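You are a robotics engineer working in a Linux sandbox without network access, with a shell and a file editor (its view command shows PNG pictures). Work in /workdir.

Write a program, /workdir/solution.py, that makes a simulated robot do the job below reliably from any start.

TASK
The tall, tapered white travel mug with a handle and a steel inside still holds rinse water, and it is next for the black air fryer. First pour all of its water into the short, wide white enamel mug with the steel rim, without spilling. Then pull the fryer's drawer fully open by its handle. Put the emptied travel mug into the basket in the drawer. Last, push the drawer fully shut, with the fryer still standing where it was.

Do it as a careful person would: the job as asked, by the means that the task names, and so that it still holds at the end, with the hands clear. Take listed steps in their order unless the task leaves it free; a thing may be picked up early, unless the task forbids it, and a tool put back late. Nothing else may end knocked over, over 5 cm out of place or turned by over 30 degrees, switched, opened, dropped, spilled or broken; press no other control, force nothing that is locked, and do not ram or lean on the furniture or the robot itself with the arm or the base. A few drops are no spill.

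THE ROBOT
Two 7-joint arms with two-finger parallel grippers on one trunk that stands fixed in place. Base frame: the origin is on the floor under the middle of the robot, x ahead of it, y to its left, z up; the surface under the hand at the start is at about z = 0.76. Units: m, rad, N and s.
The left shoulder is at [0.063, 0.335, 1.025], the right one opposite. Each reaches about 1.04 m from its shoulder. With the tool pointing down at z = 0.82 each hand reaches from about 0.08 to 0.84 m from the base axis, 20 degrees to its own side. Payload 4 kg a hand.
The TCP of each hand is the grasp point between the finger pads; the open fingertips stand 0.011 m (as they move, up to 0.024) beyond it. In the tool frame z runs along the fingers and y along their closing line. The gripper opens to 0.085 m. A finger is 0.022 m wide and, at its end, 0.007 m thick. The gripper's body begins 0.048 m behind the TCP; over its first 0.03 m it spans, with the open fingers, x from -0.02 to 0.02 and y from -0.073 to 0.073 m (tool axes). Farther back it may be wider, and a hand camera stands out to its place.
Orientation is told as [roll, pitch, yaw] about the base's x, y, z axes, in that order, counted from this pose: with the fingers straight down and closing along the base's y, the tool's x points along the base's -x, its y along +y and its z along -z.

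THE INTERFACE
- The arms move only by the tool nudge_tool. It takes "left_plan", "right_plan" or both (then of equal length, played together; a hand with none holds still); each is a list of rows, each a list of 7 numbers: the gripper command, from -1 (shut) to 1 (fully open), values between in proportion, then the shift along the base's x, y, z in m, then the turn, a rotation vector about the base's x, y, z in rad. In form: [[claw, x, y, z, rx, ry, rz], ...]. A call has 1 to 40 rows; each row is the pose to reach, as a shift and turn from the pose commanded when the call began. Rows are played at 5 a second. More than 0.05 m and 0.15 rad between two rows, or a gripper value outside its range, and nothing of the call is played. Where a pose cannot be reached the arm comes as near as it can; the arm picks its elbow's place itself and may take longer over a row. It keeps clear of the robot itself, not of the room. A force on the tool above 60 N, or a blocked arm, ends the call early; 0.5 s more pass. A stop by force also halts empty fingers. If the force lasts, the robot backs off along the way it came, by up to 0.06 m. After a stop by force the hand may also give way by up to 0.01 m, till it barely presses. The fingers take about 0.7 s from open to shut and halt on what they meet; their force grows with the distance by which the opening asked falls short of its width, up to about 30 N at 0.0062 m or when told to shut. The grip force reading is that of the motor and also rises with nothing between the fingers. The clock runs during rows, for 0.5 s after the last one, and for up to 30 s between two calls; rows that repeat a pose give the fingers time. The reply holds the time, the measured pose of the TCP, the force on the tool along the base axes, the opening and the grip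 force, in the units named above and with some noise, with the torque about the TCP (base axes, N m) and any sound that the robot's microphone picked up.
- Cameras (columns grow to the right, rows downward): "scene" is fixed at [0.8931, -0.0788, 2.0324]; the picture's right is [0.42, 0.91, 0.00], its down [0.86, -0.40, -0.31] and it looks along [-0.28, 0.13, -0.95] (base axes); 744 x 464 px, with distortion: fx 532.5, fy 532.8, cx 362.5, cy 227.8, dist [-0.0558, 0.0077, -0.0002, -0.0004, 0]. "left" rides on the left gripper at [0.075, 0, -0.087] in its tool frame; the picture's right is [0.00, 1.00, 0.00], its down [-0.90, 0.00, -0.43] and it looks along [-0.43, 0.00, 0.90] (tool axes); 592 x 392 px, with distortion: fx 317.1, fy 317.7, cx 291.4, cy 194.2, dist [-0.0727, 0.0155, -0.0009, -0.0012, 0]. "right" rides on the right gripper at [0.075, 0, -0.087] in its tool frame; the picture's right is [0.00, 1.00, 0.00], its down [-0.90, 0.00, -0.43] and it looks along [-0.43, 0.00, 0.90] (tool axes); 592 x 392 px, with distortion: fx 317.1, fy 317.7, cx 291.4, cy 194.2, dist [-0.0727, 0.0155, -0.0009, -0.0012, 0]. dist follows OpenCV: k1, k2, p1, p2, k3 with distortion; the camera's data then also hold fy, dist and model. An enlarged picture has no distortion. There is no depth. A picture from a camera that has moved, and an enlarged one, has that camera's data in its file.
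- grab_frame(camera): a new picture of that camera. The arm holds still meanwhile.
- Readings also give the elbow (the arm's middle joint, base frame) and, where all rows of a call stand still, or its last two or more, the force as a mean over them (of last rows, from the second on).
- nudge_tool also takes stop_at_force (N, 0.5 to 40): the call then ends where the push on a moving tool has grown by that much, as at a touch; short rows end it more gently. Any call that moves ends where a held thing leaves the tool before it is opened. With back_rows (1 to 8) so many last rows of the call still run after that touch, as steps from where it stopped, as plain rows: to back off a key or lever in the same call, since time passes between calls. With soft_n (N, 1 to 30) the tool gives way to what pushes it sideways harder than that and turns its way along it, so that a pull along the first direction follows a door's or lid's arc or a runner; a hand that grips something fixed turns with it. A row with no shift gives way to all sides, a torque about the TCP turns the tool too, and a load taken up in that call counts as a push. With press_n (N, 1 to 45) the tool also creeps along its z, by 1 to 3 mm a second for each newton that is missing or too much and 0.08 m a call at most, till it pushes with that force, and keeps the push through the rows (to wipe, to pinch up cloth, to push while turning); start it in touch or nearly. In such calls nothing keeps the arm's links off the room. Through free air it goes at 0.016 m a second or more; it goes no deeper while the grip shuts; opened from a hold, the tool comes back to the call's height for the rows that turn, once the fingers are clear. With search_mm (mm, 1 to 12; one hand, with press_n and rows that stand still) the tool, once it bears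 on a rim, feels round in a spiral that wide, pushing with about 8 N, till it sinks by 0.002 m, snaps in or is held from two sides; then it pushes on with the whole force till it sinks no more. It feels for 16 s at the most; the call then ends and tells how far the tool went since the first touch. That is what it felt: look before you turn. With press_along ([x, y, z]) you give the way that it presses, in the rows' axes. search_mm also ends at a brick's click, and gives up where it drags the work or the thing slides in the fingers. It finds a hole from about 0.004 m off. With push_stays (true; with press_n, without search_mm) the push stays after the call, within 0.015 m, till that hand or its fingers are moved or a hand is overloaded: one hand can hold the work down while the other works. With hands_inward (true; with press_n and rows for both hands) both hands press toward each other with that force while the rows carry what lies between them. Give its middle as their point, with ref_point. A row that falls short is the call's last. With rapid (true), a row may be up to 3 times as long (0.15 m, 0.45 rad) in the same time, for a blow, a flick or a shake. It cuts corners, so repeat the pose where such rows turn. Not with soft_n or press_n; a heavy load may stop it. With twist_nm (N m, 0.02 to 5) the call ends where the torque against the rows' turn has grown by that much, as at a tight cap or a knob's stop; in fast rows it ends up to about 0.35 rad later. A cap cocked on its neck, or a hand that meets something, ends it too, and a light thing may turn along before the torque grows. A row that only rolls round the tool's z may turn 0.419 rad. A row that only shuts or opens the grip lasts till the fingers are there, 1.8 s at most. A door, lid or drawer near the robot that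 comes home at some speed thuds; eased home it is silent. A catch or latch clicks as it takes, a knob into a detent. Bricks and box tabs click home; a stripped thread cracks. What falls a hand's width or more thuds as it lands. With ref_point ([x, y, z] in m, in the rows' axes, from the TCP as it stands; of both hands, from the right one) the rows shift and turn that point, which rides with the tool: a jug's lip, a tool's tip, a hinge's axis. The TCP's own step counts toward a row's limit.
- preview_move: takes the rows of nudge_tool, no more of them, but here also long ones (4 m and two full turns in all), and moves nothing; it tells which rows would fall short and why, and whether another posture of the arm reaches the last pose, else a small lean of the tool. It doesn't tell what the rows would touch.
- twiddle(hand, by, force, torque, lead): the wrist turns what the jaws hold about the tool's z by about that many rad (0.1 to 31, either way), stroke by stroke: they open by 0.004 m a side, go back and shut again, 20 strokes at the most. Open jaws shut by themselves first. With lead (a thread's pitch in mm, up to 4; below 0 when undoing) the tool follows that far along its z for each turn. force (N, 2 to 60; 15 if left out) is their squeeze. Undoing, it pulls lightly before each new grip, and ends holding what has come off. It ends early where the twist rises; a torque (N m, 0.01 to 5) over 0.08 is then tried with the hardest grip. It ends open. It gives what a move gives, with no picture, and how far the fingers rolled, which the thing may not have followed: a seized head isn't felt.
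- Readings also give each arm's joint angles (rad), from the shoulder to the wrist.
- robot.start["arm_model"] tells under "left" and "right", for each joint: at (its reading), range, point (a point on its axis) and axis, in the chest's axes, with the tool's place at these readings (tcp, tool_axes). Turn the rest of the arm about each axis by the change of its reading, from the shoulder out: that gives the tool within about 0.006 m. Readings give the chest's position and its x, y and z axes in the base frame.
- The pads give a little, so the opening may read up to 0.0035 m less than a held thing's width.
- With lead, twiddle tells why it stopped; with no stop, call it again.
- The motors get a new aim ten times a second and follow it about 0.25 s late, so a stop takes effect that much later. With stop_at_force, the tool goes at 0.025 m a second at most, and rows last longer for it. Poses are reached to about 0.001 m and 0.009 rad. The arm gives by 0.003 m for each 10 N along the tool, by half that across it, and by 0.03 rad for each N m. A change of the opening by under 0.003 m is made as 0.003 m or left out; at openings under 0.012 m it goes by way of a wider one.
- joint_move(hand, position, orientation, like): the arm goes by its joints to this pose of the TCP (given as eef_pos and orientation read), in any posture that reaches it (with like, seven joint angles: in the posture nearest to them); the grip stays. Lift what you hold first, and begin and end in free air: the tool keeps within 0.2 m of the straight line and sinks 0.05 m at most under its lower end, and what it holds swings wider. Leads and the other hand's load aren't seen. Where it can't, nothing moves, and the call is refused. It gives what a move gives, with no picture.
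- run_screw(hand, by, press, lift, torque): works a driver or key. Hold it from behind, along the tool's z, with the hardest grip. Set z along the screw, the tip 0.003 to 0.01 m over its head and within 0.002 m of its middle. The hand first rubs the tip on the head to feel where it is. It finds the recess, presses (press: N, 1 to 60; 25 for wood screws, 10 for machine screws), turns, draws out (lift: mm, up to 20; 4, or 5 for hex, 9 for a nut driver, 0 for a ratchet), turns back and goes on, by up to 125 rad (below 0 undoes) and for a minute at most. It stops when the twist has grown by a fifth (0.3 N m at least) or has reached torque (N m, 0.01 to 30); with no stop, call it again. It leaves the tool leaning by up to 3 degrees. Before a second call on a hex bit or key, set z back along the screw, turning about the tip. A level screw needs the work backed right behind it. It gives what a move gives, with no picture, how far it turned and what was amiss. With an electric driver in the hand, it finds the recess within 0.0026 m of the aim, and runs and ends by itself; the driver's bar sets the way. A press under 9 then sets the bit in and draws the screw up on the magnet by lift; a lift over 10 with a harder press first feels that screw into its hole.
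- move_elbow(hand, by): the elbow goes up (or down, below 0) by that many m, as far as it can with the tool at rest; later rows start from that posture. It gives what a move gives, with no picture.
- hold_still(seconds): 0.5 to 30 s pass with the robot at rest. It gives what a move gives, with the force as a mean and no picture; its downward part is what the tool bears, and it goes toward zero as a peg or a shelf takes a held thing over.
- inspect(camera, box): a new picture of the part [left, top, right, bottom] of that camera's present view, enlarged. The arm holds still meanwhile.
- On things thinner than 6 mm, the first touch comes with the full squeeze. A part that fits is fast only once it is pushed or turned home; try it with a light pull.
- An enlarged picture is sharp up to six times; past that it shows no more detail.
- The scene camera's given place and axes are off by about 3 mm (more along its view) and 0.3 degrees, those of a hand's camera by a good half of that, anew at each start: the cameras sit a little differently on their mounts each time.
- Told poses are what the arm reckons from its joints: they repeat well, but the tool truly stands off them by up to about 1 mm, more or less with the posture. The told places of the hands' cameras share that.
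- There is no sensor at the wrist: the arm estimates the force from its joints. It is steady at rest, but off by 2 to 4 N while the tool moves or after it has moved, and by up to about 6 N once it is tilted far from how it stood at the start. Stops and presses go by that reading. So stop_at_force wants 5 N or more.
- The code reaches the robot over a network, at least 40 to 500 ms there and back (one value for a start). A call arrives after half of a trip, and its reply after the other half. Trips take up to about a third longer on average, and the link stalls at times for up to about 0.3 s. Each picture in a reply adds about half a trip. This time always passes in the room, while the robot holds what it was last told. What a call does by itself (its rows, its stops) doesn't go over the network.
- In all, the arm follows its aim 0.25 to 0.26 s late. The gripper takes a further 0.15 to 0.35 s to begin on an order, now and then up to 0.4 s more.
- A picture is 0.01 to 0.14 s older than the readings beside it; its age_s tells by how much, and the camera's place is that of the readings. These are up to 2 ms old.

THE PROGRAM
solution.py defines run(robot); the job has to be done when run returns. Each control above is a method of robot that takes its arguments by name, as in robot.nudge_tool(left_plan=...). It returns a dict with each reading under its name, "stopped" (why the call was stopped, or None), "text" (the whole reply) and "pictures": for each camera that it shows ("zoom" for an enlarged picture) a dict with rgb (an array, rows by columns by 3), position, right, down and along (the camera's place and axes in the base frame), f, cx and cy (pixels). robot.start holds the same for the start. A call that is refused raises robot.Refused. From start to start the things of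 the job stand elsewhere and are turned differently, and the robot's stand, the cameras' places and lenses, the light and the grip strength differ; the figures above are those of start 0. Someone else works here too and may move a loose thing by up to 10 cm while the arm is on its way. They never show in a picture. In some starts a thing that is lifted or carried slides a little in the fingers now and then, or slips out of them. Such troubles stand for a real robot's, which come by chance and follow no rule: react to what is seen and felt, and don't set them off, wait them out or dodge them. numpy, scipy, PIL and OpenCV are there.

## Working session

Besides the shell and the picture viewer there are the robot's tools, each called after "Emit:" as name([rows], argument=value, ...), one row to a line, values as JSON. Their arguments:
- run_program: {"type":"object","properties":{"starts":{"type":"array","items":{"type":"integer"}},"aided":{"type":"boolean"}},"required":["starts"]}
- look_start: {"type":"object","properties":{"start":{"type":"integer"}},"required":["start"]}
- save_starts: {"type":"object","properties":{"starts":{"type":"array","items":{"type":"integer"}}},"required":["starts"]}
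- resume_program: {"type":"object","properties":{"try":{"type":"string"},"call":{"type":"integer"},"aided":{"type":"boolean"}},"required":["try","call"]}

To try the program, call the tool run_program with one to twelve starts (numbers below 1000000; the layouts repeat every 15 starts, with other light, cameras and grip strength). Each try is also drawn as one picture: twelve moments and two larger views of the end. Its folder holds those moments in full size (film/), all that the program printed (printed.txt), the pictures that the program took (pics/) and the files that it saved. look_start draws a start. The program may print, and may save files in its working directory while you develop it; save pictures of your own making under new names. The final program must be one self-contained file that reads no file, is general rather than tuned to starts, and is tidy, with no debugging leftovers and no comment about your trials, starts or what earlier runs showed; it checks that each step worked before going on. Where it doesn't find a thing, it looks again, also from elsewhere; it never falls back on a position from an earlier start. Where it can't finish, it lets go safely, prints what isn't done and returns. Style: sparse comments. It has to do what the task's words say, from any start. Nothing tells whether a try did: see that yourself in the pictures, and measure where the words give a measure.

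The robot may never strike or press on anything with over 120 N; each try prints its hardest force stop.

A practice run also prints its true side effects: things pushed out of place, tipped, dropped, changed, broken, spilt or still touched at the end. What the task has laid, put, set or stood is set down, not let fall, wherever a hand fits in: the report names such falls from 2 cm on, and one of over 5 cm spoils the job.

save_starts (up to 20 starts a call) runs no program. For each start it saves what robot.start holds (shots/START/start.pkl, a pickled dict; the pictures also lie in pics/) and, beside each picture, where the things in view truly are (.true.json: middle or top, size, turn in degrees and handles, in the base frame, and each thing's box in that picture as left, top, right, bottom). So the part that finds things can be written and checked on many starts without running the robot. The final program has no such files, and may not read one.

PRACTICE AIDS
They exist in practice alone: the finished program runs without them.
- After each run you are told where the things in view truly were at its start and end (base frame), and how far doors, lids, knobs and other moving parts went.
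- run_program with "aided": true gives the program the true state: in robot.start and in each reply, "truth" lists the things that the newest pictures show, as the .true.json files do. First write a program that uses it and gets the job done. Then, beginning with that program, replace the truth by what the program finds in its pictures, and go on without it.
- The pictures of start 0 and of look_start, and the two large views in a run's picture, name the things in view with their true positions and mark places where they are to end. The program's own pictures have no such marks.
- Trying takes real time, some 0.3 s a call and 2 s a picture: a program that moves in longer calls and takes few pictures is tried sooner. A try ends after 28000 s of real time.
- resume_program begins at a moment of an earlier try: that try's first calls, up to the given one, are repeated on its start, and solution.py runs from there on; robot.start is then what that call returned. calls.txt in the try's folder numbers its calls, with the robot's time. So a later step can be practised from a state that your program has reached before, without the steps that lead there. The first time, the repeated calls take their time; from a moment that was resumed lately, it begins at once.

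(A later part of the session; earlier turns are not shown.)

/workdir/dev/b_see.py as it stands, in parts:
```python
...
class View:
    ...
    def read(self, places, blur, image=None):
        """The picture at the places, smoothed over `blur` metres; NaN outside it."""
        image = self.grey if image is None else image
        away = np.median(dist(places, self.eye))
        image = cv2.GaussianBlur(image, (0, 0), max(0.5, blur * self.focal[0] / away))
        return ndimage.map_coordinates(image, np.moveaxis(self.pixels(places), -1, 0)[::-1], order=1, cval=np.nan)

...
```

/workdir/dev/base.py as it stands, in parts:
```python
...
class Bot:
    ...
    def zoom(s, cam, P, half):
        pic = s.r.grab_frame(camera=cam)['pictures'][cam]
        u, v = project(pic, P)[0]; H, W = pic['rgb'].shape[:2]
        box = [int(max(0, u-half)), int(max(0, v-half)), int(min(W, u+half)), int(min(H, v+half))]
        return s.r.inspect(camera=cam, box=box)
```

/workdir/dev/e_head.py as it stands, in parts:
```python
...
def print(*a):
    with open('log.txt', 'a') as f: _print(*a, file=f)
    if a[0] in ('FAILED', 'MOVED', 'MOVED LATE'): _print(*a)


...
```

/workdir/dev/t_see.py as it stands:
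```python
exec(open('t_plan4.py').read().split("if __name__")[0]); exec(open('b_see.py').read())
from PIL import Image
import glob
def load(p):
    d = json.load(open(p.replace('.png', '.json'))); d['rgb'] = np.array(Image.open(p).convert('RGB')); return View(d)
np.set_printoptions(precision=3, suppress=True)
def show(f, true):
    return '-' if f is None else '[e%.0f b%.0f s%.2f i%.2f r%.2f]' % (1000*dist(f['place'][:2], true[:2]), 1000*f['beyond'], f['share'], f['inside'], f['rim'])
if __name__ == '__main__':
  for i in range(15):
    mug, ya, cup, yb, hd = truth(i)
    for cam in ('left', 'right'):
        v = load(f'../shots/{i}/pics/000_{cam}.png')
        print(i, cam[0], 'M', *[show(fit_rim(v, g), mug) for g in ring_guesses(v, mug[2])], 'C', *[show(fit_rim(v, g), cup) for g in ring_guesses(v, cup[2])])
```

```bash
cd /workdir; cat dev/d_aided.py; echo ------; cat dev/e_head.py; echo -----; cat dev/t_plan4.py; cat dev/lg.sh
```

```text
_print = print
def print(*a):
    with open('log.txt', 'a') as f: _print(*a, file=f)
    if a[0] in ('FAILED', 'MOVED', 'MOVED LATE'): _print(*a)


class Spy:
    def __init__(s, robot): s.r = robot; s.start = robot.start; s.Refused = robot.Refused; s.truth = robot.start.get('truth'); s.n = 0
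    def __getattr__(s, name):
        def f(**kw):
            s.n += 1
            try: x = getattr(s.r, name)(**kw)
            except s.Refused as e:
                print('  #', s.n, name, 'REFUSED', e); raise
            if 'clock' in x:
                h = kw.get('hand') or ('left' if 'left_plan' in kw else 'right')
                extra = [l for l in x['text'].split('\n') if not l.startswith(('left_', 'right_', 'chest', 'clock', 'left joints', 'right joints'))]
                print('  #', s.n, x['clock'], name[:5], h, x[h+'_eef_pos'], 'F', x[h+'_ft_force'], 'w', x[h+'_gripper_width'], x[h+'_gripper_force'], x['stopped'] or '', extra or '')
            if name in ('grab_frame', 'inspect'): s.truth = x.get('truth')
            return x
        return f


def project(pic, P):
    P = np.atleast_2d(P) - pic['position']
    z = P @ pic['along']
    return np.column_stack([pic['cx'] + pic['f']*(P @ pic['right'])/z, pic['cy'] + pic['f']*(P @ pic['down'])/z])


def upright(place, yaw):
    return place, about(UP, yaw)


class Job:
    def __init__(self, robot):
        self.robot = robot; self.body = Body(robot)

    def tru(self, camera='scene', zoom=None):
        pic = self.body.picture(camera)
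        T = {t['name']: t for t in self.robot.truth}
        if zoom is not None:
            u, v = project(pic, zoom)[0]; h = pic['f']*0.11/dist(pic['position'], zoom); H, W = pic['rgb'].shape[:2]
            try: self.robot.inspect(camera=camera, box=[int(max(0, u-h)), int(max(0, v-h)), int(min(W, u+h)), int(min(H, v+h))])
            except self.robot.Refused: pass
        out = []
        if 'travel mug' in T:
            a = T['travel mug']; out.append(('mug', a['centre'], a['yaw'], a['tilt']))
            self.mug = np.array(a['centre']) - 0.0175*heading(rad(a['yaw'])) + 0.062*UP; self.yaw = wrap(rad(a['yaw']) + np.pi)
        if 'enamel mug' in T:
            c = T['enamel mug']; out.append(('cup', c['centre'], c['yaw']))
            self.cup = np.array(c['centre']) - 0.0145*heading(rad(c['yaw'])) + 0.039*UP
        if 'air fryer drawer' in T:
            d = T['air fryer drawer']; out.append(('drawer', d['now'], d['handles'][0]))
            if not hasattr(self, 'out'):
                self.out = heading(rad(-113.4)); self.button = np.array(d['handles'][0]) - BUTTON_TO_GRIP*self.out; self.button[2] = TABLE + BUTTON_HEIGHT
                self.fryer = self.button + BUTTON_TO_BASKET*self.out
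        print('TRUE', self.robot.n, camera, out)

    def trial(self, hand, stowed=False, extra=None, **choices):
        other = self.body.arms[OTHER[hand]]
        if stowed:
            outward = [0.2, 0.5 * np.sign(other.shoulder[1]), 0.84]
            points = np.vstack([other.column, other.shoulder + np.outer([0.1, 0.2, 0.3, 0.4], outward)])
        else:
            points = self.body.points(OTHER[hand]) if extra is None else extra
        return Trial(self.body.arms[hand], np.vstack([POLE, points]), self.fryer, **choices)

    def picking(self, hand, leans, stowed):
        t = self.trial(hand, stowed, lean=rad(leans), swivel=SWIVELS, flip=[0, 1])
        for k, z in enumerate((0.13, 0.06, 0, 0.05, CARRY)):
            (t.go if k else t.begin)(*tool_for(upright(self.mug + z * UP, self.yaw), grip_on_mug(t["lean"])))
        return t

    def plan_pour(self, hand):
        t = self.picking(hand, [15, 25, 35, 45], True)
        t.branch(spin=rad(np.arange(-180, 181, 20)))
        for u in np.linspace(0, 1, 19)[1:]:
            end = pouring(self.cup, self.yaw + t["spin"], 0.0, 0.0)[0]
            mug = upright((self.mug + CARRY * UP) * (1 - u) + end * u, self.yaw + u * t["spin"])
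            t.go(*tool_for(mug, grip_on_mug(t["lean"])))
        t.branch(lip=rad([-60, -40, -20, 0, 20, 40, 60]), drift=rad([-40, 0, 40]))
        for u in np.linspace(0, 1, 13):
            mug = pouring(self.cup, self.yaw + t["spin"] + u * t["drift"], t["lip"], u * FULL_TILT)
            t.go(*tool_for(mug, grip_on_mug(t["lean"])))
        return [dict(p, hand=hand) for p in t.ranked(0.05 * np.abs(t["spin"]) + 0.1 * np.abs(t["lean"] - rad(25)) + 0.1 * np.abs(t["drift"]))]

    def sweep(self, hand, q, poses):
        arm, q, pts = self.body.arms[hand], q[None], []
        for a, b in zip(poses, poses[1:]):
            for p, R in between(a, b, 0.06, 0.2):
                q = arm.follow(q, p, R)[0]; pts.append(arm.body(q)[0])
        return np.vstack(pts + [arm.column])

    def watch(self, hand, target, avoid):
        t = self.trial(hand, extra=avoid, around=rad(np.arange(0, 360, 20)), slant=rad([35, 45, 55]), away=[0.45, 0.55, 0.65], roll=rad([0, 60, -60, 180]), swivel=rad([-30, 0, 30]), flip=[0])
        view = leaning(t["around"], t["slant"])
        R = view @ about(UP, t["roll"]) @ about([0, 1, 0], CAMERA_LEAN)
        eye = target - view[..., 2] * t["away"][:, None]
        t.data['eye'] = eye
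        t.begin(eye - R @ CAMERA_IN_TOOL, R)
        tip = t.arm.forward(t['q'])[0]
        cost = 0.5*t['away'] + 0.03*np.abs(t['q'] - self.body.joints(hand)).sum(1) + 10*np.maximum(0, 1.08 - tip[:, 2]) + 10*np.maximum(0, 0.2 - t['eye'][:, 0])
        for c in t.ranked(cost):
            if self.body.jump(hand, c['q']): return
        raise Failed('no view')

    def take(self, hand, plan):
        b = self.body; grip = grip_on_mug(plan["lean"])
        b.grip(hand, 0.055)
        if not b.jump(hand, plan["first"]): raise Failed('jump')
        m0 = self.mug
        self.tru(hand, self.mug)
        if dist(m0, self.mug) > 0.02: print('MOVED'); return None
        p, R = tool_for(upright(self.mug, self.yaw), grip)
        b.line(hand, (p - 0.03 * R[:, 2] + 0.03*UP, R))
        m0 = self.mug
        self.tru(hand)
        if dist(m0, self.mug) > 0.01: print('MOVED LATE'); b.shift(hand, 0.08*UP); return None
        b.line(hand, (p, R), 0.005, stop_at_force=8)
        b.grip(hand, 0)
        self.tru(hand)
        self.home = self.mug
        if not b.shift(hand, 0.02 * UP, 0.005): raise Failed('lift')
        self.tru(hand)
        if not b.shift(hand, (CARRY - 0.02) * UP, 0.012): raise Failed('lift2')
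        self.tru(hand)
        return grip

    def release(self, hand):
        b = self.body
        b.grip(hand, 0.045)
        R = b.pose(hand)[1]
        b.shift(hand, -0.03 * R[:, 2] + 0.02*UP, 0.015)
        b.shift(hand, 0.09 * UP)

    def basket_pose(self, yaw):
        place = self.button + (BUTTON_TO_BASKET + DRAWER_TRAVEL) * self.out + 0.025 * heading(yaw)
        place[..., 2] = TABLE + BASKET_FLOOR + MUG_HEIGHT
        return place, about(UP, yaw)

    def plan_load(self, stowed):
        t = self.picking('left', [25, 32], stowed)
        toward = bearing(self.basket_pose(0.0)[0] - t.arm.shoulder)
        t.branch(aim=toward + rad([-20, 0, 20]), turns=[-1, 0, 1])
        t.data['spin'] = wrap(t['aim'] - self.yaw) + 2*np.pi*t['turns']
        t.keep(np.abs(t['spin']) < 4.2)
        high = BASKET_RIM + 0.035
        for u in np.linspace(0, 1, 21)[1:]:
            end = self.basket_pose(t['aim'])[0]; end[:, 2] = TABLE + MUG_HEIGHT + high
            p = self.mug*(1-u) + end*u; p[:, 2] = TABLE + MUG_HEIGHT + min(high, CARRY + u*0.6)
            t.go(*tool_for(upright(p, self.yaw + u*t['spin']), grip_on_mug(t['lean'])))
        for z in (0.1, 0.05, 0):
            p, R = self.basket_pose(t['aim']); t.go(*tool_for((p + z*UP, R), grip_on_mug(t['lean'])))
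        return t.ranked(0.05*np.abs(t['spin']))

    def run(self):
        b = self.body
        self.tru('scene'); self.tru('scene', self.mug); self.tru('scene', self.cup); self.tru('scene', self.button)
        while True:
            plans = []
            for h in OTHER:
                try: plans += self.plan_pour(h)
                except Failed: pass
            plan = max(plans, key=lambda p: p['score']); hand = plan['hand']
            print(hand, {k: round(float(np.degrees(plan[k]))) for k in ('lean', 'swivel', 'spin', 'lip', 'drift')}, round(plan['room'], 2))
            grip = grip_on_mug(plan['lean']); yaw = self.yaw + plan['spin']
            def at(u): return tool_for(pouring(self.cup, yaw + u*plan['drift'], plan['lip'], u*FULL_TILT), grip)
            poses = [tool_for(upright(self.mug + z*UP, self.yaw), grip) for z in (0.13, 0, CARRY)]
            poses += [tool_for(upright((self.mug + CARRY*UP + pouring(self.cup, yaw, plan['lip'], 0.)[0])/2, self.yaw + plan['spin']/2), grip)]
            self.watch(OTHER[hand], self.cup, np.vstack([b.points(hand), self.sweep(hand, plan['first'], poses + [at(u) for u in np.linspace(0, 1, 7)])]))
            self.tru(OTHER[hand], self.cup)
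            if self.take(hand, plan) is not None: break
        ok = b.line(hand, poses[-1], 0.025, 0.1) and b.line(hand, at(0), 0.025, 0.1)
        self.tru(hand); self.tru(OTHER[hand], self.cup)
        if not ok: raise Failed('carry')
        for u0, u1, n in ((0, 0.36, 12), (0.36, 0.7, 22), (0.7, 1, 20)):
            ok = b.play(hand, [at(u) for u in np.linspace(u0, u1, n+1)[1:]])
            self.tru(hand)
            if u1 == 0.36: self.tru(OTHER[hand], self.cup); self.tru('scene', self.cup)
            if not ok: raise Failed('pour')
        b.wait(3)
        if not b.play(hand, [at(u) for u in np.linspace(1, 0, 22)[1:]]): raise Failed('untilt')
        self.tru(hand); self.tru(OTHER[hand], self.cup)
        # set down
        t = self.trial(hand, spin=rad(np.arange(-240, 241, 20)))
        t.data['q'] = np.tile(b.joints(hand), (len(t['spin']), 1))
        p0 = pouring(self.cup, yaw, plan['lip'], 0.)[0]
        for u in np.linspace(0, 1, 21)[1:]: t.go(*tool_for(upright(p0*(1-u) + (self.home + CARRY*UP)*u, yaw + u*t['spin']), grip))
        for z in (0.05, 0): t.go(*tool_for(upright(self.home + z*UP, yaw + t['spin']), grip))
        best = (-1, 0)
        for spin, room in zip(t['spin'], t['room']):
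            self.mug, self.yaw = self.home, wrap(yaw + spin)
            try: best = max(best, (min(room, self.plan_load(True)[0]['score']) - 0.03*abs(spin), spin))
            except Failed: pass
        print('set down', best)
        ok = b.play(hand, [tool_for(upright(p0*(1-u) + (self.home + CARRY*UP)*u, yaw + u*best[1]), grip) for u in np.linspace(0, 1, 20)[1:]])
        if not ok: raise Failed('back')
        self.tru(hand)
        b.line(hand, tool_for(upright(self.home + 0.012*UP, yaw + best[1]), grip), 0.02)
        b.shift(hand, -0.02*UP, 0.002, stop_at_force=6)
        self.release(hand)
        self.tru(hand)
        # drawer
        R = leaning(bearing(-self.out), rad(55)); G = self.button + BUTTON_TO_GRIP*self.out + (GRIP_HEIGHT - BUTTON_HEIGHT)*UP
        t = self.trial('right', True, swivel=SWIVELS, flip=[0, 1]); t.fryer = t.fryer + 1
        poses = [(G + 0.2*self.out + 0.2*UP, R), (G - 0.12*R[:, 2], R), (G - 0.06*R[:, 2], R)] + [(G + s*self.out, R) for s in np.linspace(0, 0.24, 5)]
        t.begin(*poses[0])
        for p in poses[1:]: t.go(*p)
        dp = t.ranked(0.1*np.abs(t['swivel']))[0]; print('drawer', dp['room'], dp['swivel'])
        self.watch('left', self.mug, np.vstack([b.points('right'), self.sweep('right', dp['first'], poses)]))
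        self.tru('left', self.mug)
        b.grip('right', 0.07)
        if not b.jump('right', dp['first']): raise Failed('jump')
        self.tru('right', self.button)
        b.line('right', poses[1]); self.tru('right', self.button)
        b.line('right', poses[2]); b.line('right', poses[3], 0.005, stop_at_force=8)
        b.grip('right', 0); G = b.pose('right')[0]
        for s in (0.002, 0.004, 0.006, 0.009, 0.012, 0.02):
            b.line('right', (G + s*self.out, R), 0.001)
        self.tru('scene')
        b.line('right', (G + 0.228*self.out, R), 0.012, soft_n=5)
        b.shift('right', 0.015*self.out, 0.0006, stop_at_force=6)
        print('travel', (b.pose('right')[0] - G) @ self.out)
        self.tru('scene', self.button + 0.08*self.out)
        while True:
            plan = self.plan_load(False)[0]; print('load', {k: round(float(np.degrees(plan[k]))) for k in ('lean', 'swivel', 'spin', 'aim')}, round(plan['room'], 2))
            grip = self.take('left', plan)
            if grip is not None: break
        self.mug = self.home; yaw = plan['aim'] - plan['spin']
        high = BASKET_RIM + 0.035; poses = []
        for u in np.linspace(0, 1, 21)[1:]:
            end = self.basket_pose(plan['aim'])[0]
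            p = self.mug*(1-u) + end*u; p[2] = TABLE + MUG_HEIGHT + min(high, CARRY + u*0.6)
            poses.append(tool_for(upright(p, yaw + u*plan['spin']), grip))
        if not b.play('left', poses): raise Failed('to basket')
        self.tru('left')
        p, M = self.basket_pose(plan['aim'])
        b.line('left', tool_for((p + 0.012*UP, M), grip), 0.005, stop_at_force=8)
        b.shift('left', -0.02*UP, 0.002, stop_at_force=6)
        self.tru('left')
        self.release('left')
        self.tru('left')
        b.shift('left', -0.2*heading(plan['aim']) + 0.03*UP)
        self.tru('left', p)
        b.line('right', (G + 0.008*self.out, R), 0.012, soft_n=5)
        for s in (0.005, 0.002, 0, -0.001, -0.002):
            b.line('right', (G + s*self.out, R), 0.001)
        b.grip('right', 0.07)
        b.shift('right', -0.12*R[:, 2])
        self.tru('right', self.button); self.tru('scene', self.button)


def run(robot):
    job = Job(Spy(robot))
    try: job.run()
    except Failed as e:
        print('FAILED', e)
        for c in ('left', 'right', 'scene'): job.tru(c)
------


_print = print
def print(*a):
    with open('log.txt', 'a') as f: _print(*a, file=f)
    if a[0] in ('FAILED', 'MOVED', 'MOVED LATE'): _print(*a)


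class Spy:
    def __init__(s, robot): s.r = robot; s.start = robot.start; s.Refused = robot.Refused; s.truth = robot.start.get('truth'); s.n = 0
    def __getattr__(s, name):
        def f(**kw):
            s.n += 1
            try: x = getattr(s.r, name)(**kw)
            except s.Refused as e:
                print('  #', s.n, name, 'REFUSED', e); raise
            if 'clock' in x:
                h = kw.get('hand') or ('left' if 'left_plan' in kw else 'right')
                extra = [l for l in x['text'].split('\n') if not l.startswith(('left_', 'right_', 'chest', 'clock', 'left joints', 'right joints'))]
                print('  #', s.n, x['clock'], name[:5], h, x[h+'_eef_pos'], 'F', x[h+'_ft_force'], 'w', x[h+'_gripper_width'], x[h+'_gripper_force'], x['stopped'] or '', extra or '')
            if name in ('grab_frame', 'inspect'): s.truth = x.get('truth')
            return x
        return f


def project(pic, P):
    P = np.atleast_2d(P) - pic['position']
    z = P @ pic['along']
    return np.column_stack([pic['cx'] + pic['f']*(P @ pic['right'])/z, pic['cy'] + pic['f']*(P @ pic['down'])/z])


def upright(place, yaw):
    return place, about(UP, yaw)


class Job:
    def __init__(self, robot):
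        self.robot = robot; self.body = Body(robot)

    def tru(self, camera='scene', zoom=None):
        pic = self.body.picture(camera)
        T = {t['name']: t for t in self.robot.truth}
        if zoom is not None:
            u, v = project(pic, zoom)[0]; h = pic['f']*0.11/dist(pic['position'], zoom); H, W = pic['rgb'].shape[:2]
            try: self.robot.inspect(camera=camera, box=[int(max(0, u-h)), int(max(0, v-h)), int(min(W, u+h)), int(min(H, v+h))])
            except self.robot.Refused: pass
        out = []
        if 'travel mug' in T:
            a = T['travel mug']; out.append(('mug', a['centre'], a['yaw'], a['tilt']))
            self.mug = np.array(a['centre']) - 0.0175*heading(rad(a['yaw'])) + 0.062*UP; self.yaw = wrap(rad(a['yaw']) + np.pi)
        if 'enamel mug' in T:
            c = T['enamel mug']; out.append(('cup', c['centre'], c['yaw']))
            self.cup = np.array(c['centre']) - 0.0145*heading(rad(c['yaw'])) + 0.039*UP
        if 'air fryer drawer' in T:
            d = T['air fryer drawer']; out.append(('drawer', d['now'], d['handles'][0]))
            if not hasattr(self, 'out'):
                self.out = heading(rad(-113.4)); self.button = np.array(d['handles'][0]) - BUTTON_TO_GRIP*self.out; self.button[2] = TABLE + BUTTON_HEIGHT
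                self.fryer = self.button + BUTTON_TO_BASKET*self.out
        print('TRUE', self.robot.n, camera, out)

    def trial(self, hand, stowed=False, extra=None, **choices):
        other = self.body.arms[OTHER[hand]]
        if stowed:
            outward = [0.2, 0.5 * np.sign(other.shoulder[1]), 0.84]
            points = np.vstack([other.column, other.shoulder + np.outer([0.1, 0.2, 0.3, 0.4], outward)])
        else:
            points = self.body.points(OTHER[hand]) if extra is None else extra
        return Trial(self.body.arms[hand], np.vstack([POLE, points]), self.fryer, **choices)

    def picking(self, hand, leans, stowed):
        t = self.trial(hand, stowed, lean=rad(leans), swivel=SWIVELS, flip=[0, 1])
        for k, z in enumerate((0.13, 0.06, 0, 0.05, CARRY)):
            (t.go if k else t.begin)(*tool_for(upright(self.mug + z * UP, self.yaw), grip_on_mug(t["lean"])))
        return t

    def plan_pour(self, hand):
        t = self.picking(hand, [15, 25, 35, 45], True)
        t.branch(spin=rad(np.arange(-180, 181, 20)))
        for u in np.linspace(0, 1, 19)[1:]:
            end = pouring(self.cup, self.yaw + t["spin"], 0.0, 0.0)[0]
            mug = upright((self.mug + CARRY * UP) * (1 - u) + end * u, self.yaw + u * t["spin"])
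            t.go(*tool_for(mug, grip_on_mug(t["lean"])))
        t.branch(lip=rad([-60, -40, -20, 0, 20, 40, 60]), drift=rad([-40, 0, 40]))
        for u in np.linspace(0, 1, 13):
            mug = pouring(self.cup, self.yaw + t["spin"] + u * t["drift"], t["lip"], u * FULL_TILT)
            t.go(*tool_for(mug, grip_on_mug(t["lean"])))
        return [dict(p, hand=hand) for p in t.ranked(0.05 * np.abs(t["spin"]) + 0.1 * np.abs(t["lean"] - rad(25)) + 0.1 * np.abs(t["drift"]))]

    def sweep(self, hand, q, poses):
        arm, q, pts = self.body.arms[hand], q[None], []
        for a, b in zip(poses, poses[1:]):
            for p, R in between(a, b, 0.06, 0.2):
                q = arm.follow(q, p, R)[0]; pts.append(arm.body(q)[0])
        return np.vstack(pts + [arm.column])

    def watch(self, hand, target, avoid):
        t = self.trial(hand, extra=avoid, around=rad(np.arange(0, 360, 20)), slant=rad([35, 45, 55]), away=[0.45, 0.55, 0.65], roll=rad([0, 60, -60, 180]), swivel=rad([-30, 0, 30]), flip=[0])
        view = leaning(t["around"], t["slant"])
        R = view @ about(UP, t["roll"]) @ about([0, 1, 0], CAMERA_LEAN)
        eye = target - view[..., 2] * t["away"][:, None]
        t.data['eye'] = eye
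        t.begin(eye - R @ CAMERA_IN_TOOL, R)
        tip = t.arm.forward(t['q'])[0]
        cost = 0.5*t['away'] + 0.03*np.abs(t['q'] - self.body.joints(hand)).sum(1) + 10*np.maximum(0, 1.08 - tip[:, 2]) + 10*np.maximum(0, 0.2 - t['eye'][:, 0])
        for c in t.ranked(cost):
            if self.body.jump(hand, c['q']): return
        raise Failed('no view')

    def take(self, hand, plan):
        b = self.body; grip = grip_on_mug(plan["lean"])
        b.grip(hand, 0.055)
        if not b.jump(hand, plan["first"]): raise Failed('jump')
        m0 = self.mug
        self.tru(hand, self.mug)
        if dist(m0, self.mug) > 0.02: print('MOVED'); return None
        p, R = tool_for(upright(self.mug, self.yaw), grip)
        b.line(hand, (p - 0.03 * R[:, 2] + 0.03*UP, R))
        m0 = self.mug
        self.tru(hand)
        if dist(m0, self.mug) > 0.01: print('MOVED LATE'); b.shift(hand, 0.08*UP); return None
        b.line(hand, (p, R), 0.005, stop_at_force=8)
        b.grip(hand, 0)
        self.tru(hand)
        self.home = self.mug
        if not b.shift(hand, 0.02 * UP, 0.005): raise Failed('lift')
        self.tru(hand)
        if not b.shift(hand, (CARRY - 0.02) * UP, 0.012): raise Failed('lift2')
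        self.tru(hand)
        return grip

    def release(self, hand):
        b = self.body
        b.grip(hand, 0.045)
        R = b.pose(hand)[1]
        b.shift(hand, -0.03 * R[:, 2] + 0.02*UP, 0.015)
        b.shift(hand, 0.09 * UP)

    def basket_pose(self, yaw):
        place = self.button + (BUTTON_TO_BASKET + DRAWER_TRAVEL) * self.out + 0.025 * heading(yaw)
        place[..., 2] = TABLE + BASKET_FLOOR + MUG_HEIGHT
        return place, about(UP, yaw)

    def plan_load(self, stowed):
        t = self.picking('left', [25, 32], stowed)
        toward = bearing(self.basket_pose(0.0)[0] - t.arm.shoulder)
        t.branch(aim=toward + rad([-20, 0, 20]), turns=[-1, 0, 1])
        t.data['spin'] = wrap(t['aim'] - self.yaw) + 2*np.pi*t['turns']
        t.keep(np.abs(t['spin']) < 4.2)
        high = BASKET_RIM + 0.035
        for u in np.linspace(0, 1, 21)[1:]:
            end = self.basket_pose(t['aim'])[0]; end[:, 2] = TABLE + MUG_HEIGHT + high
            p = self.mug*(1-u) + end*u; p[:, 2] = TABLE + MUG_HEIGHT + min(high, CARRY + u*0.6)
            t.go(*tool_for(upright(p, self.yaw + u*t['spin']), grip_on_mug(t['lean'])))
        for z in (0.1, 0.05, 0):
            p, R = self.basket_pose(t['aim']); t.go(*tool_for((p + z*UP, R), grip_on_mug(t['lean'])))
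        return t.ranked(0.05*np.abs(t['spin']))

    def run(self):
        b = self.body
        self.tru('scene'); self.tru('scene', self.mug); self.tru('scene', self.cup); self.tru('scene', self.button)
        while True:
            plans = []
            for h in OTHER:
                try: plans += self.plan_pour(h)
                except Failed: pass
            plan = max(plans, key=lambda p: p['score']); hand = plan['hand']
            print(hand, {k: round(float(np.degrees(plan[k]))) for k in ('lean', 'swivel', 'spin', 'lip', 'drift')}, round(plan['room'], 2))
            grip = grip_on_mug(plan['lean']); yaw = self.yaw + plan['spin']
            def at(u): return tool_for(pouring(self.cup, yaw + u*plan['drift'], plan['lip'], u*FULL_TILT), grip)
            poses = [tool_for(upright(self.mug + z*UP, self.yaw), grip) for z in (0.13, 0, CARRY)]
            poses += [tool_for(upright((self.mug + CARRY*UP + pouring(self.cup, yaw, plan['lip'], 0.)[0])/2, self.yaw + plan['spin']/2), grip)]
            self.watch(OTHER[hand], self.cup, np.vstack([b.points(hand), self.sweep(hand, plan['first'], poses + [at(u) for u in np.linspace(0, 1, 7)])]))
            self.tru(OTHER[hand], self.cup)
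            if self.take(hand, plan) is not None: break
        ok = b.line(hand, poses[-1], 0.025, 0.1) and b.line(hand, at(0), 0.025, 0.1)
        self.tru(hand); self.tru(OTHER[hand], self.cup)
        if not ok: raise Failed('carry')
        for u0, u1, n in ((0, 0.36, 12), (0.36, 0.7, 22), (0.7, 1, 20)):
            ok = b.play(hand, [at(u) for u in np.linspace(u0, u1, n+1)[1:]])
            self.tru(hand)
            if u1 == 0.36: self.tru(OTHER[hand], self.cup); self.tru('scene', self.cup)
            if not ok: raise Failed('pour')
        b.wait(3)
        if not b.play(hand, [at(u) for u in np.linspace(1, 0, 22)[1:]]): raise Failed('untilt')
        self.tru(hand); self.tru(OTHER[hand], self.cup)
        # set down
        t = self.trial(hand, spin=rad(np.arange(-240, 241, 20)))
        t.data['q'] = np.tile(b.joints(hand), (len(t['spin']), 1))
        p0 = pouring(self.cup, yaw, plan['lip'], 0.)[0]
        for u in np.linspace(0, 1, 21)[1:]: t.go(*tool_for(upright(p0*(1-u) + (self.home + CARRY*UP)*u, yaw + u*t['spin']), grip))
        for z in (0.05, 0): t.go(*tool_for(upright(self.home + z*UP, yaw + t['spin']), grip))
        best = (-1, 0)
        for spin, room in zip(t['spin'], t['room']):
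            self.mug, self.yaw = self.home, wrap(yaw + spin)
            try: best = max(best, (min(room, self.plan_load(True)[0]['score']) - 0.03*abs(spin), spin))
            except Failed: pass
        print('set down', best)
        ok = b.play(hand, [tool_for(upright(p0*(1-u) + (self.home + CARRY*UP)*u, yaw + u*best[1]), grip) for u in np.linspace(0, 1, 20)[1:]])
        if not ok: raise Failed('back')
        self.tru(hand)
        b.line(hand, tool_for(upright(self.home + 0.012*UP, yaw + best[1]), grip), 0.02)
        b.shift(hand, -0.02*UP, 0.002, stop_at_force=6)
        self.release(hand)
        self.tru(hand)
        # drawer
        R = leaning(bearing(-self.out), rad(55)); G = self.button + BUTTON_TO_GRIP*self.out + (GRIP_HEIGHT - BUTTON_HEIGHT)*UP
        t = self.trial('right', True, swivel=SWIVELS, flip=[0, 1]); t.fryer = t.fryer + 1
        poses = [(G + 0.2*self.out + 0.2*UP, R), (G - 0.12*R[:, 2], R), (G - 0.06*R[:, 2], R)] + [(G + s*self.out, R) for s in np.linspace(0, 0.24, 5)]
        t.begin(*poses[0])
        for p in poses[1:]: t.go(*p)
        dp = t.ranked(0.1*np.abs(t['swivel']))[0]; print('drawer', dp['room'], dp['swivel'])
        self.watch('left', self.mug, np.vstack([b.points('right'), self.sweep('right', dp['first'], poses)]))
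        self.tru('left', self.mug)
        b.grip('right', 0.07)
        if not b.jump('right', dp['first']): raise Failed('jump')
        self.tru('right', self.button)
        b.line('right', poses[1]); self.tru('right', self.button)
        b.line('right', poses[2]); b.line('right', poses[3], 0.005, stop_at_force=8)
        b.grip('right', 0); G = b.pose('right')[0]
        for s in (0.002, 0.004, 0.006, 0.009, 0.012, 0.02):
            b.line('right', (G + s*self.out, R), 0.001)
        self.tru('scene')
        b.line('right', (G + 0.228*self.out, R), 0.012, soft_n=5)
        b.shift('right', 0.015*self.out, 0.0006, stop_at_force=6)
        print('travel', (b.pose('right')[0] - G) @ self.out)
        self.tru('scene', self.button + 0.08*self.out)
        while True:
            plan = self.plan_load(False)[0]; print('load', {k: round(float(np.degrees(plan[k]))) for k in ('lean', 'swivel', 'spin', 'aim')}, round(plan['room'], 2))
            grip = self.take('left', plan)
            if grip is not None: break
        self.mug = self.home; yaw = plan['aim'] - plan['spin']
        high = BASKET_RIM + 0.035; poses = []
        for u in np.linspace(0, 1, 21)[1:]:
            end = self.basket_pose(plan['aim'])[0]
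            p = self.mug*(1-u) + end*u; p[2] = TABLE + MUG_HEIGHT + min(high, CARRY + u*0.6)
            poses.append(tool_for(upright(p, yaw + u*plan['spin']), grip))
        if not b.play('left', poses): raise Failed('to basket')
        self.tru('left')
        p, M = self.basket_pose(plan['aim'])
        b.line('left', tool_for((p + 0.012*UP, M), grip), 0.005, stop_at_force=8)
        b.shift('left', -0.02*UP, 0.002, stop_at_force=6)
        self.tru('left')
        self.release('left')
        self.tru('left')
        b.shift('left', -0.2*heading(plan['aim']) + 0.03*UP)
        self.tru('left', p)
        b.line('right', (G + 0.008*self.out, R), 0.012, soft_n=5)
        for s in (0.005, 0.002, 0, -0.001, -0.002):
            b.line('right', (G + s*self.out, R), 0.001)
        b.grip('right', 0.07)
        b.shift('right', -0.12*R[:, 2])
        self.tru('right', self.button); self.tru('scene', self.button)

-----
import sys, time, pickle, json
exec(open('a_core.py').read())
def truth(i):
    t = {x['name']: x for x in json.load(open(f'/workdir/shots/{i}/pics/000_scene.true.json'))['things']}
    a, b = t['travel mug'], t['enamel mug']
    ya, yb = np.radians([a['yaw'], b['yaw']])
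    mug = np.array(a['centre']) - 0.0175*heading(ya); mug[2] = 0.884
    cup = np.array(b['centre']) - 0.0145*heading(yb); cup[2] = 0.838
    return mug, ya, cup, yb, np.array(t['air fryer drawer']['handles'][0])
s = pickle.load(open('../shots/0/start.pkl', 'rb'))
A = {h: Arm(s['arm_model'][h], np.array(s['chest position'])) for h in ('left', 'right')}
np.set_printoptions(precision=2, suppress=True)
def stowed(h): o = A[OTHER[h]]; return np.vstack([o.column, o.shoulder + np.outer([0.1, 0.2, 0.3, 0.4], [0.2, 0.5*np.sign(o.shoulder[1]), 0.84])])
out = heading(rad(-113.4))
if __name__ == '__main__':
  rng = np.random.default_rng(1)
  for i in range(15):
    mug0, ya, cup0, yb, hd = truth(i); fryer = hd - 0.195*out
    t = Trial(A['right'], stowed('right'), fryer, grip=hd, out=out); t.branch(lean=rad([50, 55, 60])); t.begin(pulling, -0.12); t.go(pulling, [-0.06, 0, .25, .5, .75, 1]); dp = t.ranked()[0]
    pts = np.vstack([A['right'].column, A['right'].body(dp['q'][None])[0]])
    basket = fryer + 0.235*out; basket[2] = TABLE + BASKET_FLOOR
    line = []
    for k in range(7):
        while True:
            mug, cup = mug0.copy(), cup0.copy()
            if k: (mug if k % 2 else cup)[:] += rng.uniform(0.05, 0.1)*heading(rng.uniform(0, 7))
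            if dist(mug[:2], cup[:2]) > 0.12 and min(mug[0], cup[0]) > hd[0] - 0.53: break
        best = [0, 0]
        for j, h in enumerate(OTHER if len(sys.argv) > 1 else []):
            try: best[j] = try_pouring(try_taking(Trial(A[h], stowed(h), fryer, place=mug, yaw=ya + np.pi)), cup).ranked()[0]['room']
            except Failed: pass
        try:
            t = Trial(A['left'], pts, fryer, place=mug); t.branch(yaw=rad(np.arange(0, 360, 30))); try_loading(try_taking(t), basket)
            n = len(set(t['yaw'][t['room'] > 0.2])); r = t['room'].max()
        except Failed: n = r = 0
        line.append('%.1f/%.1f L%d:%.1f' % (*best, n, r))
    print(i, 'dr %.1f' % dp['room'], ' | '.join(line))
#!/bin/bash
# lg.sh run from to
sed -n "$2,$3p" runs/$1/log.txt | sed -e "s/, ('drawer.*//" -e "s/, ('cup.*//" -e 's/; the commanded pose.*//' | cut -c1-${4:-230}
```

```bash
cd /workdir; ls runs; ls runs/012_start3/pics | head -80; cat shots/0/pics/000_scene.true.json | head -c 3500
```

```text
002_start0
003_start0
004_start0
005_start0
006_start0
007_start0
008_start0
009_start0
010_start12
011_start0
012_start1
012_start10
012_start11
012_start12
012_start2
012_start3
012_start4
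012_start5
012_start6
012_start7
012_start8
012_start9
013_start12
013_start3
013_start8
014_start1
015_start10
015_start12
015_start3
015_start5
015_start8
000_left.json
000_left.png
000_right.json
000_right.png
000_scene.json
000_scene.png
001_scene.json
001_scene.png
002_scene.json
002_scene.png
003_zoom.json
003_zoom.png
004_scene.json
004_scene.png
005_zoom.json
005_zoom.png
006_scene.json
006_scene.png
007_zoom.json
007_zoom.png
010_left.json
010_left.png
011_zoom.json
011_zoom.png
015_right.json
015_right.png
016_zoom.json
016_zoom.png
018_right.json
018_right.png
022_right.json
022_right.png
024_right.json
024_right.png
027_left.json
027_left.png
028_right.json
028_right.png
029_scene.json
029_scene.png
{"time_s": 0.0, "things": [{"name": "travel mug", "centre": [0.369, 0.175, 0.822], "size": [0.119, 0.084, 0.124], "yaw": 158.0, "tilt": 0, "foot_top_z": [0.76, 0.884], "box": [350, 128, 387, 184]}, {"name": "enamel mug", "centre": [0.341, -0.292, 0.799], "size": [0.112, 0.083, 0.078], "yaw": -171.0, "tilt": 0, "foot_top_z": [0.76, 0.838], "box": [170, 203, 213, 249]}, {"name": "air fryer drawer", "centre": [0.853, 0.206, 0.864], "handles": [[0.806, 0.098, 0.901]], "moves": "slides", "axis": [-0.4, -0.92, 0.0], "now": 0.0, "shut_open": [0.0, 0.235], "box": [411, 267, 489, 379]}]}
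```

View /workdir/shots/0/pics/000_scene.png

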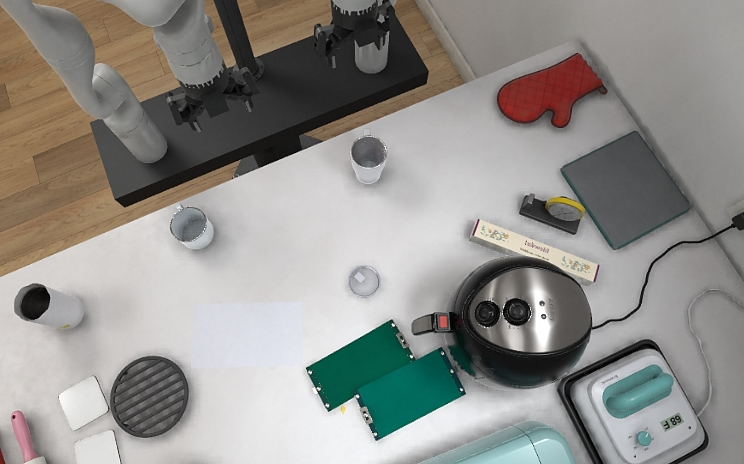

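```bash
cd /workdir; cat dev/sheet.py; cd dev; python3 t_see2.py; cd ..; python3 - <<'E'
import glob,os
fs=[]
for i in range(1,13):
    z=sorted(glob.glob(f'runs/012_start{i}/pics/*zoom.png'))
    if len(z)>4: fs.append(z[4])
os.system('python3 dev/sheet.py /tmp/a.png 4 '+' '.join(fs))
E
```

```text
import sys
from PIL import Image
out=sys.argv[1]; cols=int(sys.argv[2]); fs=sys.argv[3:]
ims=[Image.open(f).convert('RGB') for f in fs]
w=max(i.width for i in ims); h=max(i.height for i in ims)
rows=(len(ims)+cols-1)//cols
W=Image.new('RGB',(w*cols,h*rows))
for k,i in enumerate(ims): W.paste(i,((k%cols)*w,(k//cols)*h))
W.save(out)
0 M[e6 b-51 s0.99 i-0.58 r0.41] h-2 0.38/0.19 M[e0 b-8 s0.93 i-0.60 r0.48] h0 0.28/0.13 C[e6 b22 s0.97 i-0.24 r-0.48] C[e7 b4 s0.93 i-0.31 r-0.14]
1 M[e6 b-52 s1.00 i-0.52 r0.39] h-1 0.43/0.19 M[e3 b-6 s0.99 i-0.68 r0.51] h1 0.27/0.16 C[e6 b24 s1.00 i-0.13 r-0.50] C[e4 b5 s0.97 i-0.18 r-0.42]
2 M[e9 b-55 s0.99 i-0.54 r0.45] h115 0.46/0.38 M[e3 b-7 s0.92 i-0.57 r0.47] h79 0.44/0.38 C[e9 b24 s0.99 i-0.13 r-0.46] C[e5 b3 s0.93 i-0.24 r-0.29]
3 M[e2 b-47 s0.99 i-0.31 r0.32] h-14 0.26/0.20 M[e2 b-11 s0.97 i-0.71 r0.55] h-72 0.36/0.36 C[e3 b20 s1.00 i-0.24 r-0.36] C[e2 b8 s0.96 i-0.23 r-0.17]
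4 M[e9 b-47 s1.00 i-0.61 r0.52] h2 0.38/0.30 M[e2 b-6 s0.91 i-0.50 r0.39] h100 0.46/0.34 C[e8 b28 s1.00 i-0.24 r-0.30] C[e2 b9 s0.97 i-0.14 r-0.38]
5 M[e7 b-28 s1.00 i-0.64 r0.49] h-1 0.39/0.23 M[e3 b-10 s0.98 i-0.67 r0.53] h1 0.38/0.13 C[e6 b17 s0.96 i-0.30 r-0.27] C[e2 b8 s0.96 i-0.32 r-0.21]
6 M[e1 b-53 s1.00 i-0.61 r0.55] h-1 0.44/0.26 C[e2 b27 s0.98 i-0.19 r-0.31]
7 M[e7 b-49 s0.92 i-0.59 r0.44] h-1 0.36/0.23 M[e3 b-8 s1.00 i-0.56 r0.48] h-65 0.42/0.32 C[e6 b20 s0.98 i-0.30 r-0.31] C[e2 b8 s0.86 i-0.15 r-0.24]
8 M[e6 b-49 s1.00 i-0.56 r0.47] h0 0.54/0.26 M[e1 b-5 s0.95 i-0.76 r0.62] h-48 0.40/0.37 C[e7 b24 s0.97 i-0.28 r-0.31] C[e2 b-0 s0.89 i-0.29 r-0.22]
9 M[e4 b-48 s1.00 i-0.30 r0.34] h-0 0.39/0.22 M[e1 b-6 s1.00 i-0.39 r0.35] h-0 0.32/0.24 C[e4 b27 s0.98 i-0.32 r-0.16] C[e10 b-9 s0.98 i-0.44 r0.07]
10 M[e8 b-39 s1.00 i-0.50 r0.48] h1 0.35/0.17 M[e1 b-10 s0.98 i-0.63 r0.49] h-65 0.43/0.31 C[e4 b29 s0.99 i-0.20 r-0.32] C[e3 b1 s0.87 i-0.22 r-0.18]
11 M[e9 b-51 s1.00 i0.09 r0.49] h1 0.46/0.45 M[e5 b-16 s0.92 i-0.38 r0.58] h-1 0.46/0.35 C[e9 b19 s0.95 i-0.27 r-0.29] C[e2 b13 s0.88 i0.01 r-0.40]
12 M[e6 b-35 s0.94 i-0.42 r0.41] h0 0.34/0.19 M[e3 b-7 s1.00 i-0.53 r0.48] h0 0.36/0.16 C[e7 b26 s0.92 i-0.37 r-0.02] C[e1 b6 s0.87 i-0.32 r-0.07]
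0 [-2.  4.] ax 1.9 0.35 [-4.  1.] [-7. -5.] zoom [-1.  4.] ax 2.1 0.31
1 [-2.  5.] ax -3.1 0.41 [-6.  1.] [2. 1.] zoom [-1.  5.] ax -3.1 0.39
2 [-3.  6.] ax -3.4 0.39 [-10.  -3.] [-6. -2.] zoom [-2.  6.] ax -3.1 0.42
3 [4. 2.] ax 2.4 0.30 [-1. -0.] [-6. -5.] zoom [3. 3.] ax 2.4 0.31
4 [6. 4.] ax -3.1 0.44 [ 0. -2.] [ 1. -0.] zoom [6. 4.] ax -3.4 0.37
5 [ 6. -3.] ax 2.1 0.31 [ 1. -1.] [5. 3.] zoom [ 6. -2.] ax 3.7 0.28
6 [1. 1.] ax -0.1 0.38 [-10.  -1.] - zoom [1. 1.] ax -4.3 0.15
7 [ 6. -4.] ax -2.8 0.39 [5. 3.] [ 3. -3.] zoom [ 6. -3.] ax 1.9 0.30
8 [1. 4.] ax -2.8 0.38 [-8.  0.] [-3. -1.] zoom [1. 6.] ax 2.7 0.24
9 [-1.  2.] ax -3.6 0.38 [-9.  1.] [-4. -2.] zoom [-1.  2.] ax -2.8 0.38
10 [-5. -6.] ax 1.9 0.36 [ 2. -3.] [-5.  1.] zoom [-5. -5.] ax 2.1 0.31
11 [-6. -9.] ax 1.4 0.31 [-2. -3.] [-4. -6.] zoom [-6. -7.] ax 1.7 0.27
12 [ 3. -4.] ax -0.1 0.50 [0. 2.] - zoom [ 4. -5.] ax -3.1 0.19
13 [-4. -3.] ax -2.8 0.42 [ 2. -4.] [ 7. -0.]
14 [-5.  1.] ax -3.4 0.30 [ 1. -1.] [-7. -5.]
```

View /tmp/a.png

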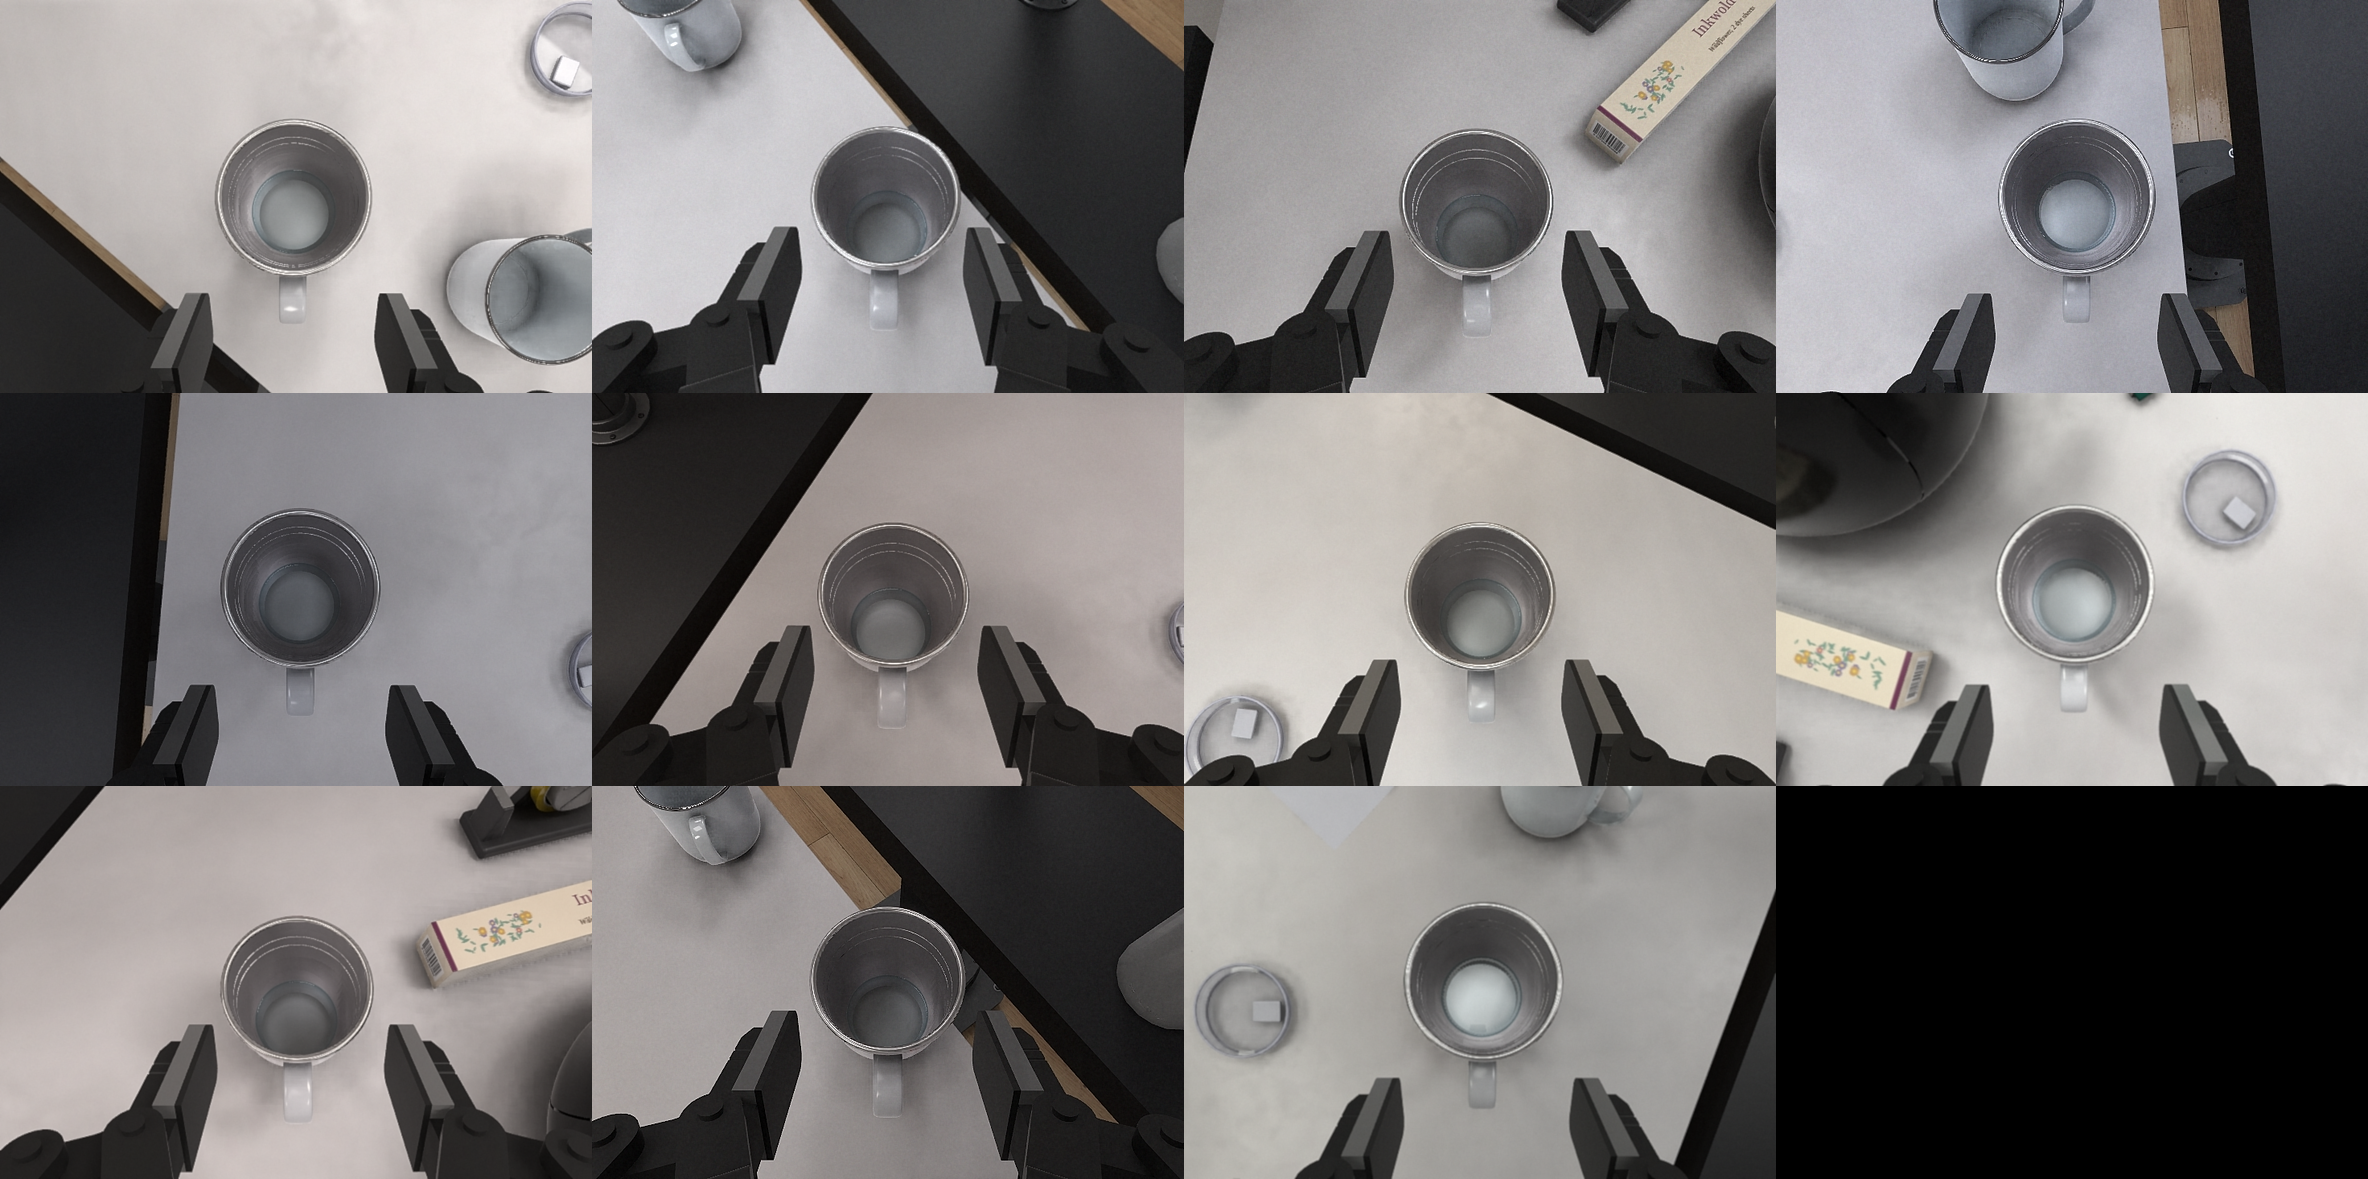

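```bash
cd /workdir; python3 dev/sheet.py /tmp/a.png 3 runs/012_start{1,2,3,5,8,10}/pics/007_zoom.png; cd dev; python3 - <<'E'
exec(open('t_see.py').read().split("if __name__ == '__main__':\n  for i")[0])
def ray(v,u,w,z):
    d=np.array([(u-v.middle[0])/v.focal[0],(w-v.middle[1])/v.focal[1],1]); r2=d[0]**2+d[1]**2; d[:2]/=(1+v.lens[0]*r2); d=d@v.axes
    return v.eye+d*(z-v.eye[2])/d[2]
v=load('../shots/0/pics/000_scene.png')
print('table corner',ray(v,582,38,.76),ray(v,744,270,.76),'wall foot',ray(v,420,0,0),ray(v,475,80,0), 'toaster', ray(v,530,425,.95))
E
```

```text
table corner [0.254 0.921 0.76 ] [1.019 0.924 0.76 ] wall foot [-0.632  0.93   0.   ] [-0.134  0.951  0.   ] toaster [1.068 0.196 0.95 ]
```

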